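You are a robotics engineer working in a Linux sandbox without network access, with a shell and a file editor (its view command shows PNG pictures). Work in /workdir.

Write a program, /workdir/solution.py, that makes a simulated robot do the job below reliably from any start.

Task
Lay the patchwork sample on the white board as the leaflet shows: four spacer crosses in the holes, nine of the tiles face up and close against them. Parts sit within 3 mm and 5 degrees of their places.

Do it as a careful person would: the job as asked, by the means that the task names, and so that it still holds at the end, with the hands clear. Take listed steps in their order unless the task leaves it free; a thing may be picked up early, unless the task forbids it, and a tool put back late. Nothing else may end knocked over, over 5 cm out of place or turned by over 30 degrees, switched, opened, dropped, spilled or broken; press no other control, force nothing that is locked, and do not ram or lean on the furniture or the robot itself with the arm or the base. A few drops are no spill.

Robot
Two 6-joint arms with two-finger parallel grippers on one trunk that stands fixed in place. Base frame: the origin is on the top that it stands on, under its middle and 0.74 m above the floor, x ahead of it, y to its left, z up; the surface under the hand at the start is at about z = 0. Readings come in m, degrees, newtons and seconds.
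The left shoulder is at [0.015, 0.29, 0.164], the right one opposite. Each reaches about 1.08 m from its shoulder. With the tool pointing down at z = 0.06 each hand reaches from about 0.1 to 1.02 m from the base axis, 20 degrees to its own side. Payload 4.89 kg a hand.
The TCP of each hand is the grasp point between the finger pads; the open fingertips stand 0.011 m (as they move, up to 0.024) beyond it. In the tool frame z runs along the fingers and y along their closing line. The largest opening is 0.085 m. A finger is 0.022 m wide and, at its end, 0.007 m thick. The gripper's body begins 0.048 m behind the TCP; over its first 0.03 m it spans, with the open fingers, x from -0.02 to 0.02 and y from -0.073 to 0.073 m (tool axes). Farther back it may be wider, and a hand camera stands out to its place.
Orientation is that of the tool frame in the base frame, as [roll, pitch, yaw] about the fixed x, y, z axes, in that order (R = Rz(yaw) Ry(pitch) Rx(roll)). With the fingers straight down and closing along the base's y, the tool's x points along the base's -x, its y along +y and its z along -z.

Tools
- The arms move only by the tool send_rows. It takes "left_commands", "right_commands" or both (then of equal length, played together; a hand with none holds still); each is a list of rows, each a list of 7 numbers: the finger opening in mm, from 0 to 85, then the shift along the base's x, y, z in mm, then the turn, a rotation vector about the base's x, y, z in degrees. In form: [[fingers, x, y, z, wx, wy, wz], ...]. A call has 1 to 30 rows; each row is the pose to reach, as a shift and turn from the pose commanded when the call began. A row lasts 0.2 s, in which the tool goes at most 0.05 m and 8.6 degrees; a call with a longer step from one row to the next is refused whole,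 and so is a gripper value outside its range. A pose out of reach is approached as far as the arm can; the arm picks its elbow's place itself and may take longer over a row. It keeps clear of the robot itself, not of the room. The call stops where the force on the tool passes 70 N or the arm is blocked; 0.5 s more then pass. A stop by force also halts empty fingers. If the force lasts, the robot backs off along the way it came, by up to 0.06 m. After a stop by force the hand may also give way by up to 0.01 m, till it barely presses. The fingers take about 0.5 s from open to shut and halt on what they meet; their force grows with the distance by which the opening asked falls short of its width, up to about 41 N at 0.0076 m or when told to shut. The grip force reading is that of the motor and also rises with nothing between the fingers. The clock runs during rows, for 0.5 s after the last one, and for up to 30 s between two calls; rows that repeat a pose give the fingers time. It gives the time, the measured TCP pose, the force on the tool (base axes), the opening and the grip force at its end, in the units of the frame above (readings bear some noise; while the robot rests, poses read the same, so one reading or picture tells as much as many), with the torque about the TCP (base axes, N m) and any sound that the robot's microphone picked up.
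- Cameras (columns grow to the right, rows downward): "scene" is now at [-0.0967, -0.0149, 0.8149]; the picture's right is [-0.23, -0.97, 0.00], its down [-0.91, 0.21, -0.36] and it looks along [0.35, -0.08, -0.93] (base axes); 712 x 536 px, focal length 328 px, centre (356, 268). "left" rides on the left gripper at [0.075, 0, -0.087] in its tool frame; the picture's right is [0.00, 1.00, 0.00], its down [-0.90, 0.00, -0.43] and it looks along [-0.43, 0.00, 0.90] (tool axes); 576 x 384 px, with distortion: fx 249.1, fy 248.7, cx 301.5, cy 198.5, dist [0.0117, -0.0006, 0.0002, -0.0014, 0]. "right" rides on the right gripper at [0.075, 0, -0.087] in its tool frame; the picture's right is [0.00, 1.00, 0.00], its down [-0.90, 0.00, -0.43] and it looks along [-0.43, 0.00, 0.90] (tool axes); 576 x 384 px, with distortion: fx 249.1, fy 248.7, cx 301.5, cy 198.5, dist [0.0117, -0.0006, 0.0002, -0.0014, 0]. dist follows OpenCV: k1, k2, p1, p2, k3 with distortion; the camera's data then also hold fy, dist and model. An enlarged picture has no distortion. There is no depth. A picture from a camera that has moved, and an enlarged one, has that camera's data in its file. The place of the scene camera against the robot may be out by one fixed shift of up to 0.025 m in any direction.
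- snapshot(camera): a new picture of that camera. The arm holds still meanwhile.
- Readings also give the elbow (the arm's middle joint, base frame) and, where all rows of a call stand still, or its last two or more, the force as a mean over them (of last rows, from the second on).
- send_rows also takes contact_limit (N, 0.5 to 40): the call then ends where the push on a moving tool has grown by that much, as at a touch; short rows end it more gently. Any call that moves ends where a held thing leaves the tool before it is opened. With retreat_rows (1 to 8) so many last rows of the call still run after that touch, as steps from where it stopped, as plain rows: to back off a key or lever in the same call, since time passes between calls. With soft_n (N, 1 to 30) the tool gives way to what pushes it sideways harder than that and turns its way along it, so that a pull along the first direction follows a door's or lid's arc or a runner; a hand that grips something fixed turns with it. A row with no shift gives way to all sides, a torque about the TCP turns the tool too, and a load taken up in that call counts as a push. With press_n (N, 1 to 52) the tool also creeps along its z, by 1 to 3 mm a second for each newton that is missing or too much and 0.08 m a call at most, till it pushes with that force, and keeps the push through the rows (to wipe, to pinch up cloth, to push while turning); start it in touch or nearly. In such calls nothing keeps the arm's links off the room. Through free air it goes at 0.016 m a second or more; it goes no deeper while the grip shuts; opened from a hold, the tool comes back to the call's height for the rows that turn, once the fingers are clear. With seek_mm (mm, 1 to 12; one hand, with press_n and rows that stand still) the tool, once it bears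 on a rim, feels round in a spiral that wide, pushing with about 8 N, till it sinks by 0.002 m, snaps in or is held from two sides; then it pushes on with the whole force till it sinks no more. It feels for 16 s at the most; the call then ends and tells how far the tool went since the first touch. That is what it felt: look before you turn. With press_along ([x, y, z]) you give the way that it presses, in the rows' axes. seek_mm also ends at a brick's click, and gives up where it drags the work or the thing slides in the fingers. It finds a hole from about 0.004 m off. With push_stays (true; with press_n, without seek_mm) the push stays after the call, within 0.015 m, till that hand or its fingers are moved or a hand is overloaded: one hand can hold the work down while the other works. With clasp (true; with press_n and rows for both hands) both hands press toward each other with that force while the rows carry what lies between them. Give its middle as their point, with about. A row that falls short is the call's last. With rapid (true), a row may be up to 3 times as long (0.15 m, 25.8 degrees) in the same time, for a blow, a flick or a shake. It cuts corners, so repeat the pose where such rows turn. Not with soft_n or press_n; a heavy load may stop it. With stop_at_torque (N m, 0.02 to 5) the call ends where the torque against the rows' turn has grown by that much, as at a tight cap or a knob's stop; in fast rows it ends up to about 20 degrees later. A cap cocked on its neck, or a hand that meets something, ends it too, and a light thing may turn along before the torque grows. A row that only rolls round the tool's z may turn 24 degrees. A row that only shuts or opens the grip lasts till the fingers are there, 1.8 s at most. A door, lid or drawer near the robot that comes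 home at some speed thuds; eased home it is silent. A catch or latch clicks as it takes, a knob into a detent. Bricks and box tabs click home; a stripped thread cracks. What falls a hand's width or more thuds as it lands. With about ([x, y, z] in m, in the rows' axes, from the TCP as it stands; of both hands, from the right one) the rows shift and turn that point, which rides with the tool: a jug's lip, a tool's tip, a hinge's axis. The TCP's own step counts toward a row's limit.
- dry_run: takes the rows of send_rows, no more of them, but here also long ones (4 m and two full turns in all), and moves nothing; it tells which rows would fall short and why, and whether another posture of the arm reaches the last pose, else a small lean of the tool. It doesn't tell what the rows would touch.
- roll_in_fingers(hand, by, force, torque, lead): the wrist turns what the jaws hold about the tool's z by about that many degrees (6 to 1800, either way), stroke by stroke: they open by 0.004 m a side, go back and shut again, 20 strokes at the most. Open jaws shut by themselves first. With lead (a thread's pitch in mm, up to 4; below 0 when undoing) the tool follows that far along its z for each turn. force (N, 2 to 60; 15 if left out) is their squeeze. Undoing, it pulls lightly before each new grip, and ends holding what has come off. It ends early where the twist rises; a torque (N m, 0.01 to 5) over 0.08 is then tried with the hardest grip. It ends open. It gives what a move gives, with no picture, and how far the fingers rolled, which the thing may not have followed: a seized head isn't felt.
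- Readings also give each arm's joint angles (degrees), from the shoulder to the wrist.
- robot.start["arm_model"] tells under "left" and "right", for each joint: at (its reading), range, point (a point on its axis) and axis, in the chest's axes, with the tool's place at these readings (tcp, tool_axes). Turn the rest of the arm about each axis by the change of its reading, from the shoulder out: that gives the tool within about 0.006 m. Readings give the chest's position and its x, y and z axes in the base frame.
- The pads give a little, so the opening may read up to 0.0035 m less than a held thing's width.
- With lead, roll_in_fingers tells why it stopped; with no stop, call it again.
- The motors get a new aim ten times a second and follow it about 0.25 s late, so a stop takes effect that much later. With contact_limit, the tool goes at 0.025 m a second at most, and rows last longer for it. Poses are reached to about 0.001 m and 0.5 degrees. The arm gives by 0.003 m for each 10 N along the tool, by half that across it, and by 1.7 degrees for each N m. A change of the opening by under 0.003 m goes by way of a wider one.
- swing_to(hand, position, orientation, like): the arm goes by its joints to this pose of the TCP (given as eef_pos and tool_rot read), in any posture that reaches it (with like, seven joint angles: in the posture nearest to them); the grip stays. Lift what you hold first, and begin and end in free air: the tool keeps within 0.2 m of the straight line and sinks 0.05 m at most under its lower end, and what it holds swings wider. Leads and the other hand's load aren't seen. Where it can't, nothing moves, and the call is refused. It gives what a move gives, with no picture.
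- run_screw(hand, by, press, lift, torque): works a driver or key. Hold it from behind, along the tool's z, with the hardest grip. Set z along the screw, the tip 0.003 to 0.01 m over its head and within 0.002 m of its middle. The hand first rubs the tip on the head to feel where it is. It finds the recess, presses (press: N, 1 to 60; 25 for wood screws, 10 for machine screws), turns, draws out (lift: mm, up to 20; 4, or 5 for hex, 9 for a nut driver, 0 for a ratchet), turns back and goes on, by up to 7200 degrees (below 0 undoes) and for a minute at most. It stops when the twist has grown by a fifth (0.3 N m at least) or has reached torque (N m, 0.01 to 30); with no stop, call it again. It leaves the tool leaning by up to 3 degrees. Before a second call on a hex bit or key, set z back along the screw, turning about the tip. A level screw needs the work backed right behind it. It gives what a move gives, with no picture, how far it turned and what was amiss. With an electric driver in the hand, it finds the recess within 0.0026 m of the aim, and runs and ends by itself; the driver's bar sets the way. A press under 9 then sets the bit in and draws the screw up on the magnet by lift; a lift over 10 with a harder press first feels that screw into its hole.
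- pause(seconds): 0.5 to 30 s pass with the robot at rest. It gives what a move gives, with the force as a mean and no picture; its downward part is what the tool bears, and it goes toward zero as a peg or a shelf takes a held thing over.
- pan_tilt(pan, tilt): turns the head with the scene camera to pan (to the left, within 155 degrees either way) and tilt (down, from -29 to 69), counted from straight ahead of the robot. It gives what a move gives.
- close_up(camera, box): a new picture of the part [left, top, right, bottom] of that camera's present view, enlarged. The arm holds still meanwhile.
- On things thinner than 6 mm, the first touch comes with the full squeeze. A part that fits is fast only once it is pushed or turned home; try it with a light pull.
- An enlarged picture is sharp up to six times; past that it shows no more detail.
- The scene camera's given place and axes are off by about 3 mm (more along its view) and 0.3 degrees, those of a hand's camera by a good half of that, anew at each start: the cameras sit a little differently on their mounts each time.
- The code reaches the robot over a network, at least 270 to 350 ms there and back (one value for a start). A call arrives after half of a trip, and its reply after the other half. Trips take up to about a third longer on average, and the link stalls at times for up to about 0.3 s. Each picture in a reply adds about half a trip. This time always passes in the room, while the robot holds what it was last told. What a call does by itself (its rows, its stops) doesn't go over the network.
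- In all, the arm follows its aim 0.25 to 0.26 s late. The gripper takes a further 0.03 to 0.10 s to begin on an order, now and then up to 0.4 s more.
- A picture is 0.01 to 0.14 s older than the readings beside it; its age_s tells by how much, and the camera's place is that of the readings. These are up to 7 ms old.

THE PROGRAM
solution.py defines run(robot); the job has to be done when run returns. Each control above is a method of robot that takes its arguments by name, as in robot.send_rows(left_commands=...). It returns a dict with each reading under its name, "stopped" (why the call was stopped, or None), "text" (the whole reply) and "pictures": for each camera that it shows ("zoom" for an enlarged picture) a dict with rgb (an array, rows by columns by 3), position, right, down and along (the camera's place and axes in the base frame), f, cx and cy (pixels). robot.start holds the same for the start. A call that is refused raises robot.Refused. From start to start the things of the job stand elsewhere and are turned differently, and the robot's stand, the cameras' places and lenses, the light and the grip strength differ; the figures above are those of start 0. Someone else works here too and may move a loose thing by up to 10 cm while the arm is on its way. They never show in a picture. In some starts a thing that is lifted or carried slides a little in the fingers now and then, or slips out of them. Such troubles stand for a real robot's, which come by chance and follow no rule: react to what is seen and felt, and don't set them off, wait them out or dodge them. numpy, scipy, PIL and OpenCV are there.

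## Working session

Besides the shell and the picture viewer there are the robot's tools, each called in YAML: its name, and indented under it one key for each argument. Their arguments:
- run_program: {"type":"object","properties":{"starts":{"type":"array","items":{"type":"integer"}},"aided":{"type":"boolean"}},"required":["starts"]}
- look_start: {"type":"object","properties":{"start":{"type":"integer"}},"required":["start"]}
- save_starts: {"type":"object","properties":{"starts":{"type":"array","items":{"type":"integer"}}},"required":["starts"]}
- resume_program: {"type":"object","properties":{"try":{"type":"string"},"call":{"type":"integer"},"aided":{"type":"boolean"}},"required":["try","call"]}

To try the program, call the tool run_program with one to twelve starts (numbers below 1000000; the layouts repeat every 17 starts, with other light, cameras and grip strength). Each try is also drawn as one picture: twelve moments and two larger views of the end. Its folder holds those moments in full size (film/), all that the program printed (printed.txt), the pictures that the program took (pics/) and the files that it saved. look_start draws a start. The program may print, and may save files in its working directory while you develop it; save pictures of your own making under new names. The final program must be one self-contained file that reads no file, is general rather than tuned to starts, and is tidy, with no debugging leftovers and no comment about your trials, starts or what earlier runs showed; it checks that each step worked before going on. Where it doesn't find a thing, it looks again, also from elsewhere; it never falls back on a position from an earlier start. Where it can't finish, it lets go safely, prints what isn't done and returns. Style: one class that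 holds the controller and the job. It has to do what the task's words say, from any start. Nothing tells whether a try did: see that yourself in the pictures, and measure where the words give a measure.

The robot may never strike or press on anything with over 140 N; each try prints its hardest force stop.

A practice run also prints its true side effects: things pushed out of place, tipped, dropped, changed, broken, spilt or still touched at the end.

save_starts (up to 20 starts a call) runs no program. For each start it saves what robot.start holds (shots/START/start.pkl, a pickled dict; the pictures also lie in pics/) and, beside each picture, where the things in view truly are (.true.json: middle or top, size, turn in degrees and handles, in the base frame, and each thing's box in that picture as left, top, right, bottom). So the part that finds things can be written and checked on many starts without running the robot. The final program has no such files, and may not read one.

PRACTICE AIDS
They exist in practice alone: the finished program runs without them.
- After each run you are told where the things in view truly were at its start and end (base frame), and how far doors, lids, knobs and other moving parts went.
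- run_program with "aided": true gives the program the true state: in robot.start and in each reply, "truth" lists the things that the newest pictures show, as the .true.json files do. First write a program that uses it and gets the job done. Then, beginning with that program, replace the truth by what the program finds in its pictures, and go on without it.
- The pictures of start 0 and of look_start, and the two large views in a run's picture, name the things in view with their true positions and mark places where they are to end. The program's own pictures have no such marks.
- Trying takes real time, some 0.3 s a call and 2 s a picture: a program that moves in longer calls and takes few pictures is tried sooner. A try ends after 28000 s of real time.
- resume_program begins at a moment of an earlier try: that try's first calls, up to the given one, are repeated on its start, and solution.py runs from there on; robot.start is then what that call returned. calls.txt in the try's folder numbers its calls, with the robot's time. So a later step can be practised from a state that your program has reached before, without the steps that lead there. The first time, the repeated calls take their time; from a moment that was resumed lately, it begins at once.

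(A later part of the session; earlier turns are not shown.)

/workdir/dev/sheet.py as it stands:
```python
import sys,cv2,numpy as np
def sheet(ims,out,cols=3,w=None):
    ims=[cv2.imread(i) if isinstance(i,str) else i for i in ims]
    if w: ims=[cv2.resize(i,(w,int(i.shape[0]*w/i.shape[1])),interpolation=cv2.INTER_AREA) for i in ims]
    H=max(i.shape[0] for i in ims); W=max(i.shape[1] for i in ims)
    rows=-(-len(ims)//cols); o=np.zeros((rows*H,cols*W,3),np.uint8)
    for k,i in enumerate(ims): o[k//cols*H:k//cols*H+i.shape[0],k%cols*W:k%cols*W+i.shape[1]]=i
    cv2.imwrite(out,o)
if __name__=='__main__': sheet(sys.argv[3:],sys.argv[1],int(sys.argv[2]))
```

```bash
cd /workdir; cat dev/xlib.py; cat dev/t2.py; cat dev/t3.py; cat dev/t6.py; cat dev/t7.py
```

```text
import numpy as np, pickle, time, cv2
from scipy.spatial.transform import Rotation as Rot
def down(yaw=0,tilt=0):
    """yaw: heading of the camera's view (0 = looks ahead); tilt: fingers lean forward"""
    return Rot.from_euler('z',yaw,degrees=True).as_matrix()@Rot.from_euler('y',-tilt,degrees=True).as_matrix()@np.diag([-1.,1,-1])
class X:
    def __init__(s,robot):
        s.r=robot; s.last=dict(robot.start); s.gap={'left':85,'right':85}; s.log=[]
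    def pose(s,h):
        return np.array(s.last[h+'_eef_pos']),Rot.from_euler('xyz',s.last[h+'_tool_rot'],degrees=True).as_matrix()
    def upd(s,r):
        s.last.update({k:v for k,v in r.items() if k!='pictures'}); return r
    def move(s,h,p=None,R=None,gap=None,step=.04,hold=1,**kw):
        p0,R0=s.pose(h)
        p=p0 if p is None else np.array(p,float); R=R0 if R is None else R
        if gap is not None: s.gap[h]=gap
        d=p-p0; w=Rot.from_matrix(R@R0.T).as_rotvec(degrees=True)
        n=int(max(1,np.ceil(np.linalg.norm(d)/step),np.ceil(np.linalg.norm(w)/8)))
        if n+hold>30:
            s.move(h,p0+d/2,Rot.from_rotvec(w/2,degrees=True).as_matrix()@R0,step=step,hold=0,**kw)
            return s.move(h,p,R,step=step,hold=hold,**kw)
        rows=[[s.gap[h],*(d*1000*min(i,n)/n),*(w*min(i,n)/n)] for i in range(1,n+1+hold)]
        r=s.upd(s.r.send_rows(**{h+'_commands':[[float(v) for v in x] for x in rows]},**kw))
        q,Q=s.pose(h)
        print('move',h,np.round(p,4),'err',np.round((q-p)*1000,1),np.round(Rot.from_matrix(Q@R.T).as_rotvec(degrees=True),1),r['stopped'],r[h+'_wrist_force'],r[h+'_finger_gap'],r[h+'_joint angles'])
        return r
    def snap(s,cam,tag=''):
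        p=s.r.snapshot(camera=cam)['pictures'][cam]; s.log.append((tag,cam,dict(s.last),p)); return p
    def zoom(s,cam,box,tag=''):
        p=s.r.close_up(camera=cam,box=[float(b) for b in box])['pictures']['zoom']; s.log.append((tag,cam,dict(s.last),p)); return p
    def zoom_at(s,h,P,k=4,tag=''):
        p,R=s.pose(h); c=R.T@(np.array(P)-p)-[.075,0,-.087]
        x=c[1]; y=c@[-.903,0,-.429]; z=c@[-.429,0,.903]
        u=301.5+249*x/z; v=198.5+249*y/z; w=288/k; hh=192/k
        u=np.clip(u,w,576-w); v=np.clip(v,hh,384-hh)
        return s.zoom(h,[u-w,v-hh,u+w,v+hh],tag)
    def save(s): pickle.dump(s.log,open('log.pkl','wb'))
import pickle,numpy as np,cv2,sys
sys.path.insert(0,'dev'); from sheet import sheet
from scipy.spatial.transform import Rotation as Rot
from scipy.optimize import least_squares, minimize
from scipy.ndimage import map_coordinates, gaussian_filter
np.set_printoptions(precision=3,suppress=True,linewidth=150)
L=pickle.load(open('runs/004_start1/log.pkl','rb'))
class Cam:
    def __init__(s,p,corr=np.zeros(6),pose=None):
        A=np.array([p['right'],p['down'],p['along']]).T; u,_,v=np.linalg.svd(A); A=u@v; c=p['position']
        if pose is not None:
            P,R=pose; c=P+R@[.0744,0,-.0877]; A=np.array([[0,1,0],[-.9028,0,-.4301],[-.4301,0,.9028]]).T; A=R@A
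        s.A=A@Rot.from_rotvec(corr[3:]).as_matrix(); s.c=c+A@corr[:3]
        s.K=np.array([[p['f'],0,p['cx']],[0,p.get('fy',p['f']),p['cy']],[0,0,1]]); s.d=np.array(p.get('dist',np.zeros(5)),float); s.rgb=p['rgb']
    def proj(s,X):
        X=np.asarray(X,float); q=(X.reshape(-1,3)-s.c)@s.A
        return cv2.projectPoints(q,np.zeros(3),np.zeros(3),s.K,s.d)[0].reshape(X.shape[:-1]+(2,))
    def hit(s,uv,z):
        n=cv2.undistortPoints(np.asarray(uv,float).reshape(-1,1,2),s.K,s.d).reshape(-1,2)
        d=np.c_[n,np.ones(len(n))]@s.A.T; return s.c+d*((z-s.c[2])/d[:,2])[:,None]
def fitsq(cam,c,size,z):
    g=gaussian_filter(cam.rgb.astype(float).mean(2),.6)
    t=np.linspace(-.7,.7,15)
    def pts(x,e):
        h=x[2]/2; o=[]
        for a,b in((1,0),(-1,0),(0,1),(0,-1)):
            o.append(np.c_[x[0]+a*(h+e)+b*t*h,x[1]+b*(h+e)+a*t*h,0*t+z*1000])
        return np.vstack(o)/1000
    def S(P): u=cam.proj(P); return map_coordinates(g,[u[:,1],u[:,0]],order=1,mode='nearest')
    f=lambda x:-np.sqrt(np.maximum(S(pts(x,.3))-S(pts(x,-.3)),0)+4).mean()
    best=min(([c[0]*1000+i,c[1]*1000+j,size] for i in np.arange(-2,2,.25) for j in np.arange(-2,2,.25)),key=f)
    r=minimize(f,best,method='Nelder-Mead',options=dict(initial_simplex=np.vstack([best,np.array(best)+np.eye(3)*.2]),xatol=.002)); return r.x
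if __name__=='__main__':
  obs=[]
  for i in (6,7,8,9,10,11,12):
    tag,h,st,p=L[i]; c=Cam(p); z=.023
    g=p['rgb'].mean(2).astype(np.float32); bg=cv2.medianBlur(p['rgb'],61).mean(2)
    n,lab,stt,cen=cv2.connectedComponentsWithStats((g<.75*bg).astype(np.uint8))
    W=c.hit(cen,z); ok=(np.abs(W[:,:2]-[.315,-.05]).max(1)<.05)&(stt[:,4]>20)&(stt[:,4]<900)
    W=W[ok]; W=W[np.lexsort((W[:,1]>-.05,W[:,0]>.31))]
    F=np.array([fitsq(c,w,6.6,z) for w in W]); print(i,F.ravel())
    if len(F)==4: obs.append((i,c.proj(np.c_[F[:,:2]/1000,np.full(4,z)])))
  for mode in (0,1):
    def res(x):
        o=[]
        for i,u in obs:
            tag,h,st,p=L[i]
            pose=(np.array(st[h+'_eef_pos']),Rot.from_euler('xyz',st[h+'_tool_rot'],degrees=True).as_matrix()) if mode else None
            c=Cam(p,x[:6]/1000,pose); a=x[9]/1000
            G=np.array([[-1,-1],[-1,1],[1,-1],[1,1]])*x[10]/2000@np.array([[np.cos(a),np.sin(a)],[-np.sin(a),np.cos(a)]])+x[6:8]/1000
            o.append((c.hit(u,x[8]/1000)[:,:2]-G).ravel()*1000)
        return np.r_[np.concatenate(o),x[:3]*.05,x[3:6]*.03]
    r=least_squares(res,[0]*6+[315,-50,22,0,56]); print(r.x); print(r.fun[:-6].reshape(-1,8))
import pickle,numpy as np,cv2,sys
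sys.path.insert(0,'dev'); from sheet import sheet
from t2 import *
L=pickle.load(open('runs/005_start1/log.pkl','rb'))
sheet([l[3]['rgb'][:,:,::-1] for l in L if l[0] in('room','mast','hand')],'view/a.png',3,w=560)
obs=[]
for i,(tag,h,st,p) in enumerate(L):
    if tag not in('board','small'): continue
    p['cx']-=.5;p['cy']-=.5
    c=Cam(p); z=.02
    W=np.array([[-1,-1],[-1,1],[1,-1],[1,1]])*.028+[.3206,-.05]
    g=p['rgb'].mean(2).astype(np.float32); bg=cv2.medianBlur(p['rgb'],91).mean(2)
    n,lab,stt,cen=cv2.connectedComponentsWithStats(cv2.morphologyEx((g<.85*bg).astype(np.uint8),cv2.MORPH_OPEN,np.ones((5,5))))
    C=c.hit(cen,z)[:,:2]; W=np.array([C[np.linalg.norm(C-w,axis=1).argmin()] for w in W])
    F=np.array([fitsq(c,w,6.6,z) for w in W]); ok=np.abs(F[:,2]-6.6)<.4
    obs.append((i,c.proj(np.c_[F[:,:2]/1000,np.full(4,z)]),ok))
    if tag=='board': print(i,F[:,2])
for mode in (0,1):
    def res(x):
        o=[]
        for i,u,ok in obs:
            tag,h,st,p=L[i]
            pose=(np.array(st[h+'_eef_pos']),Rot.from_euler('xyz',st[h+'_tool_rot'],degrees=True).as_matrix()) if mode else None
            c=Cam(p,x[:6]/1000,pose); a=x[9]/1000
            G=np.array([[-1,-1],[-1,1],[1,-1],[1,1]])*x[10]/2000@np.array([[np.cos(a),np.sin(a)],[-np.sin(a),np.cos(a)]])+x[6:8]/1000
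            o.append(((c.hit(u,x[8]/1000)[:,:2]-G)*ok[:,None]).ravel()*1000*(1 if tag=='board' else .01))
        return np.r_[np.concatenate(o),x[:3]*.05,x[3:6]*.03]
    r=least_squares(res,[0]*6+[320,-50,20,0,56]); print(r.x); f=r.fun[:-6].reshape(-1,8); print(f[:10]); print(np.round(f[10:,:2]*100,2).T)
import pickle,numpy as np,cv2,sys,itertools
sys.path.insert(0,'dev'); from sheet import sheet
from t2 import *
corr=np.array([2.385,-0.314-3.78*.43,3.399+3.78*.903,1.025,3.66,-0.505])/1000
L=pickle.load(open('runs/004_start1/log.pkl','rb'))
V=[]
for i in (1,2,3,5):
    p=L[i][3]; p['cx']-=.5;p['cy']-=.5; c=Cam(p,corr); f=p['rgb'].astype(np.float32); o=f[...,0]-f[...,1]
    o=cv2.resize(o,None,fx=4,fy=4,interpolation=cv2.INTER_CUBIC)
    cs=max(cv2.findContours((o>25).astype(np.uint8),cv2.RETR_EXTERNAL,cv2.CHAIN_APPROX_NONE)[0],key=len)[::6,0]
    V.append((c,(cs+.5)/4-.5))
C=np.array(list(itertools.product((-1,1),(-1,1),(0,1))))
def boxes(g):
    pw,ph,al,at,ah,hl,ht,H=g
    B=[(pw/2,pw/2,0,ph),(al/2,at/2,ph,ah),(at/2,al/2,ph,ah),(hl/2,ht/2,ah,H),(ht/2,hl/2,ah,H)]
    return np.array([C*[a,b,d-c]+[0,0,c] for a,b,c,d in B])/1000
def polys(c,x,g):
    P=boxes(g)@Rot.from_euler('z',x[3],degrees=True).as_matrix().T+x[:3]/1000
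    return [cv2.convexHull(u.astype(np.float32))[:,0] for u in c.proj(P)], c.proj(P)
def res(x):
    o=[]
    for k,(c,pts) in enumerate(V):
        d=[]
        for u in polys(c,np.r_[x[0:4]]+np.r_[x[12+2*k:14+2*k],0,0],x[4:12])[1]:
            h=u[cv2.convexHull(u.astype(np.float32),returnPoints=False)[:,0]]
            e=np.roll(h,-1,0)-h; n=np.c_[e[:,1],-e[:,0]]/np.linalg.norm(e,axis=1)[:,None]
            d.append((pts@n.T-(h*n).sum(1)).max(1))
        o.append(np.min(d,0))
    return np.r_[np.concatenate(o),x[12:]*10]
r=least_squares(res,np.r_[282,-369,0,140,5.8,9,24,3,15,14,3,35,np.zeros(8)],loss='soft_l1'); print(r.x, r.fun.std())
ims=[]
for k,(c,pts) in enumerate(V):
    im=cv2.resize(c.rgb[:,:,::-1],None,fx=2,fy=2)
    for h in polys(c,r.x[:4]+np.r_[r.x[12+2*k:14+2*k],0,0],r.x[4:12])[0]: cv2.polylines(im,[((h+.25)*2).astype(np.int32)],True,(255,0,0))
    ims.append(im[180:640,330:790])
sheet(ims,'view/a.png',4,w=400)
import pickle,numpy as np,cv2,sys,json
sys.path.insert(0,'dev'); from sheet import sheet
from t2 import *
for run in ('005','007'):
    L=pickle.load(open(f'runs/{run}_start1/log.pkl','rb'))
    A=[];b=[];W=[];Rs=[]
    for tag,h,st,p in L:
        if h!='right' or tag=='small': continue
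        P=np.array(st[h+'_eef_pos']); R=Rot.from_euler('xyz',st[h+'_tool_rot'],degrees=True).as_matrix()
        A.append(np.c_[R,np.eye(3)]); b.append((p['position']-P)*1000)
        M=np.array([[0,1,0],[-.9028,0,-.4301],[-.4301,0,.9028]]).T
        W.append(Rot.from_matrix(np.array([p['right'],p['down'],p['along']]).T@(R@M).T).as_rotvec(degrees=True))
    A=np.vstack(A); b=np.concatenate(b); x=np.linalg.lstsq(A,b,rcond=None)[0]; print(x,(A@x-b).reshape(-1,3).std(0))
    b=np.concatenate(W); x=np.linalg.lstsq(A,b,rcond=None)[0]; print(x,(A@x-b).reshape(-1,3).std(0))
# scene ortho with truth
ims=[]
for s in (0,14,9,8):
    d=pickle.load(open(f'shots/{s}/start.pkl','rb')); c=Cam(d['pictures']['scene'])
    X,Y=np.meshgrid(np.arange(.95,-.3,-.004),np.arange(1,-1,-.004),indexing='ij')
    ims.append(cv2.remap(c.rgb,*c.proj(np.dstack([X,Y,0*X])).astype(np.float32).transpose(2,0,1),cv2.INTER_LINEAR)[:,:,::-1].copy())
    for y in np.arange(-.8,.9,.2): cv2.line(ims[-1],(int((1-y)/.004),0),(int((1-y)/.004),400),(0,0,255))
    for x in np.arange(-.2,.9,.2): cv2.line(ims[-1],(0,int((.95-x)/.004)),(500,int((.95-x)/.004)),(0,0,255))
    for o in json.load(open(f'shots/{s}/pics/000_scene.true.json'))['things']: cv2.circle(ims[-1],(int((1-o['centre'][1])/.004),int((.95-o['centre'][0])/.004)),2,(255,0,255),-1)
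sheet(ims,'view/a.png',2)
# card and leaflet from the zooms of start 1
def pic(n):
    p=json.load(open(f'runs/003_start1/pics/{n}.json')); p={k:np.array(v) if isinstance(v,list) else v for k,v in p.items()}; p['rgb']=None; p['cx']-=.5;p['cy']-=.5; return Cam(p)
c=pic('008_zoom'); H=c.hit([(290,183),(404,167),(306,286),(423,269)],.018); print('holes',H.mean(0),H[0]-H[3]); off=np.array([.32,-.05,.018])-H.mean(0)
print('board',c.hit([(118,69),(532,14),(162,461),(614,395),(97,252),(101,296),(610,183),(616,224)],.018)[:,:2]+off[:2]-[.32,-.05])
c=pic('007_zoom'); c.c=c.c+off
uv=np.array([(202,100),(560,38),(203,496),(507,436),(223,175),(529,121),(223,482),(493,427),(322,158),(319,267)])
def res(x):
    a=np.radians(x[2]);t=np.radians(x[3]); u=np.array([np.sin(a),-np.cos(a),0]); v=np.array([np.cos(a)*np.sin(t),np.sin(a)*np.sin(t),np.cos(t)])
    w,Lh,g,b,cell=.1125,x[4],x[5],x[6],x[7]
    q=np.array([(-w,Lh),(w,Lh),(-w,0),(w,0),(-g,b+2*g),(g,b+2*g),(-g,b),(g,b),(-g+cell,b+2*g),(-g+cell,b+2*g-cell)])
    return (c.proj(np.array([x[0],x[1],x[8]])+q[:,:1]*u+q[:,1:]*v)-uv).ravel()
r=least_squares(res,[.49,-.37,4,30,.26,.1,.01,.06,0]); print('card',r.x.round(4).tolist(),r.fun)
c1=pic('004_zoom');c2=pic('005_zoom');c3=pic('006_zoom');c0=pic('003_zoom')
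for k in (c0,c1,c2,c3): k.c=k.c+off
def res(x):
    a=np.radians(x[2]);t=np.radians(x[3]); u=np.array([np.sin(a),-np.cos(a),0]); v=np.array([np.cos(a)*np.sin(t),np.sin(a)*np.sin(t),np.cos(t)]); o=np.array([x[0],x[1],x[5]])
    return np.r_[c0.proj(o-.21*u+x[4]*v)-(342,190),c1.proj(o+.21*u+x[4]*v)-(608,85),c2.proj(o-.21*u)-(354,432),c3.proj(o+.21*u)-(645,370)]
r=least_squares(res,[.49,.07,3,30,.3,0]); print('leaflet',r.x.round(4).tolist(),r.fun,off)
```

View /workdir/start0/pics/000_scene.png

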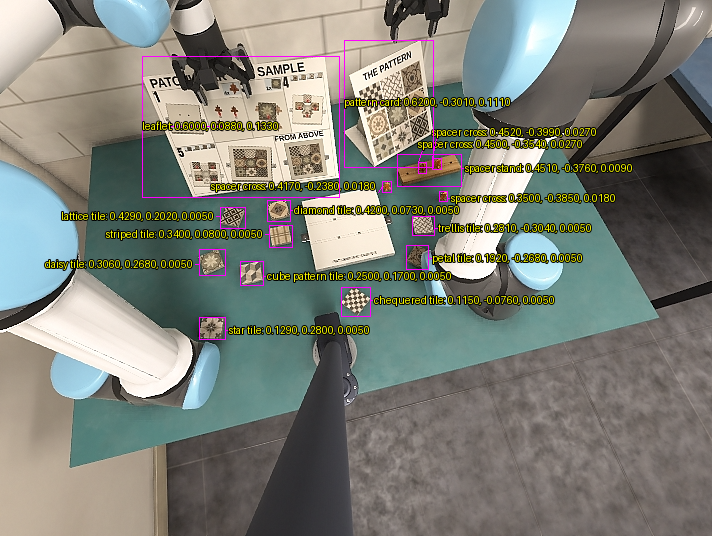

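```bash
cd /workdir; python3 dev/sheet.py view/a.png 3 runs/003_start1/pics/00[3-9]_zoom.png; head -c 1500 shots/0/pics/000_scene.true.json; echo; python3 -c "
import pickle
d=pickle.load(open('shots/0/start.pkl','rb'))
for k,v in d.items():
    if k=='pictures':
        for c,p in v.items(): print(c,{a:(b if a!='rgb' else b.shape) for a,b in p.items()})
    elif k=='arm_model': print(k,v['right'])
    elif k!='text': print(k,v)
"; cat dev/t8.py
```

```text
{"time_s": 0.0, "things": [{"name": "spacer cross", "centre": [0.417, -0.238, 0.018], "size": [0.024, 0.024, 0.035], "yaw": -27.0, "tilt": 0, "foot_top_z": [0.0, 0.035], "box": [382, 181, 391, 192]}, {"name": "spacer cross", "centre": [0.45, -0.354, 0.027], "size": [0.024, 0.024, 0.035], "yaw": -86.0, "tilt": 0, "foot_top_z": [0.009, 0.044], "box": [418, 162, 426, 173]}, {"name": "spacer cross", "centre": [0.452, -0.399, 0.027], "size": [0.024, 0.024, 0.035], "yaw": -86.0, "tilt": 0, "foot_top_z": [0.009, 0.044], "box": [432, 158, 441, 169]}, {"name": "spacer cross", "centre": [0.35, -0.385, 0.018], "size": [0.024, 0.024, 0.035], "yaw": 10.0, "tilt": 0, "foot_top_z": [0.0, 0.035], "box": [439, 191, 447, 201]}, {"name": "daisy tile", "centre": [0.306, 0.268, 0.005], "size": [0.052, 0.052, 0.01], "yaw": -77.0, "tilt": 0, "foot_top_z": [0.0, 0.01], "box": [199, 249, 225, 275]}, {"name": "trellis tile", "centre": [0.281, -0.304, 0.005], "size": [0.052, 0.052, 0.01], "yaw": 172.0, "tilt": 0, "foot_top_z": [0.0, 0.01], "box": [412, 216, 434, 235]}, {"name": "star tile", "centre": [0.129, 0.28, 0.005], "size": [0.052, 0.052, 0.01], "yaw": 76.0, "tilt": 0, "foot_top_z": [0.0, 0.01], "box": [199, 317, 225, 339]}, {"name": "diamond tile", "centre": [0.42, 0.073, 0.005], "size": [0.052, 0.052, 0.01], "yaw": -85.0, "tilt": 0, "foot_top_z":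 [0.0, 0.01], "box": [267, 200, 290, 221]}, {"name": "chequered tile", "centre": [0.115, -0.076, 0.005], "size": [0.052, 0.052, 0.01], "yaw": -140.0, "
stopped None
time_s 0.0
left_eef_pos [0.5506, 0.1086, 0.2799]
left_tool_rot [-180.0, 0.0, -180.0]
left_wrist_force [1.0, -0.1, -0.3]
left_ft_torque [-0.03, 0.02, -0.01]
left_finger_gap 0.0851
left_grasp_force 0.1
left_joint angles [19.1, 10.6, 0.0, 88.2, 98.8, 90.0, 19.1]
left_elbow [0.1315, 0.3896, 0.5825]
right_eef_pos [0.6622, -0.3494, 0.2679]
right_tool_rot [-180.0, 0.0, 180.0]
right_wrist_force [-0.2, 0.0, 0.1]
right_ft_torque [0.03, 0.01, 0.0]
right_finger_gap 0.0853
right_grasp_force 0.0
right_joint angles [-6.1, 14.3, 0.0, 85.3, 99.6, 90.0, -6.1]
right_elbow [0.1646, -0.4253, 0.5771]
chest position [0.0001, -0.0001, 0.1641]
chest axes [[1.0, 0.0, 0.0], [0.0, 1.0, 0.0], [0.0, 0.0, 1.0]]
head pan, tilt [-13.3, 68.8]
scene {'position': array([-0.0967, -0.0149,  0.8149]), 'right': array([-0.2295, -0.9733,  0.    ]), 'down': array([-0.9072,  0.2139, -0.3624]), 'along': array([ 0.3527, -0.0831, -0.932 ]), 'f': 328.4, 'cx': 356.0, 'cy': 268.0, 'age_s': 0.052, 'rgb': (536, 712, 3)}
right {'position': array([ 0.5866, -0.3499,  0.3556]), 'right': array([ 9.0e-04,  1.0e+00, -1.8e-03]), 'down': array([0.9034, 0.    , 0.4288]), 'along': array([ 0.4288, -0.0019, -0.9034]), 'f': 249.1, 'cx': 301.5, 'cy': 198.5, 'fy': 248.7, 'dist': array([ 0.0117, -0.0006,  0.0002, -0.0014,  0.    ]), 'model': 'radial', 'age_s': 0.055, 'rgb': (384, 576, 3)}
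left {'position': array([0.476 , 0.109 , 0.3668]), 'right': array([ 2.0e-04,  1.0e+00, -2.3e-03]), 'down': array([9.033e-01, 8.000e-04, 4.290e-01]), 'along': array([ 0.429 , -0.0022, -0.9033]), 'f': 249.1, 'cx': 301.5, 'cy': 198.5, 'fy': 248.7, 'dist': array([ 0.0117, -0.0006,  0.0002, -0.0014,  0.    ]), 'model': 'radial', 'age_s': 0.028, 'rgb': (384, 576, 3)}
arm_model {'at': [-6.09, 14.31, 0.0, 85.33, 99.64, 90.0, -6.09], 'range': [[-170.0, 170.0], [-95.0, 112.0], [0.0, 0.0], [2.0, 164.0], [-66.0, 273.0], [-170.0, 170.0], [-175.0, 175.0]], 'point': [[0.06, -0.42, 0.0], [0.0746, -0.2828, 0.0], [0.0746, -0.2828, 0.0], [0.1652, -0.4242, 0.4119], [0.5495, -0.4652, 0.3462], [0.563, -0.3389, 0.3462], [0.6624, -0.3495, 0.2462]], 'axis': [[0.0, 0.0, 1.0], [0.1061, 0.9944, 0.0], [0.0, 0.0, 0.0], [0.1061, 0.9944, 0.0], [-0.1061, -0.9944, 0.0], [-0.9944, 0.1061, 0.0], [0.0, 0.0001, -1.0]], 'slides': [False, False, False, False, False, False, False], 'tcp': [0.6624, -0.3495, 0.1042], 'tool_axes': [[-1.0, 0.0, 0.0], [0.0, 1.0, 0.0001], [0.0, 0.0001, -1.0]]}
import pickle
exec(open('dev/p0_head.py').read()+open('dev/p1_arm.py').read())
np.set_printoptions(precision=3,suppress=True,linewidth=150)
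SH={'left':np.array([.06,.42,.164]),'right':np.array([.06,-.42,.164])}
def pose(st,h):
    T=np.eye(4);T[:3,3]=st[h+'_eef_pos'];T[:3,:3]=Rotation.from_euler('xyz',st[h+'_tool_rot'],degrees=True).as_matrix();return T
if __name__=='__main__':
  for run in('004','007'):
    for tag,c,st,p in pickle.load(open(f'runs/{run}_start1/log.pkl','rb'))[:6]:
      for h in HANDS:
        if h=='left' and tag!='hand': continue
        q=joints_for(SH[h],pose(st,h)[None]); t,f,hd=arm_balls(SH[h],q,.085)
        print(h,tag,q[0]/DEG-np.delete(st[h+'_joint angles'],2),np.abs(tool_poses(SH[h],q)[0]-pose(st,h)).max().round(6),room_between(t,hd),room_between(f,hd[:,11:]),room_between(np.concatenate([t[:,6:],f,hd],1),MAST))
  # rest postures: how much of the table does the scene camera see?
  cam=np.array([-.09,0,.82]); X,Y=np.meshgrid(np.arange(-.03,.52,.01),np.arange(-.5,0,.01),indexing='ij'); P=np.c_[X.ravel(),Y.ravel(),0*X.ravel()]
  P=P[(np.hypot(P[:,0]-.06,P[:,1]+.42)>.1)&((P[:,0]>.14)|(P[:,1]>-.32))]
  d=P-cam; L=np.linalg.norm(d,axis=1); d/=L[:,None]; out=[]
  for j1 in (0,20,40,55,70,90):
    for j2 in (-45,-30,-15,0,15):
      for fa in (20,40,60,80):
        q=np.array([[j1,j2,fa-j2,fa,90,0]])*DEG
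        B=np.concatenate(arm_balls(SH['right'],q,.085),1)[0]; v=B[:,:3]-cam; t=d@v.T
        hid=((v*v).sum(1)-t**2<(B[:,3]+.008)**2)&(t>0)
        out.append((hid.any(1).mean().round(3),j1,j2,fa,tool_poses(SH['right'],q)[0,:3,3],room_between(B,MAST).round(3),(B[:,1]-B[:,3]).min().round(2)))
  for o in sorted(out,key=lambda o:o[0])[:14]: print(o)
```

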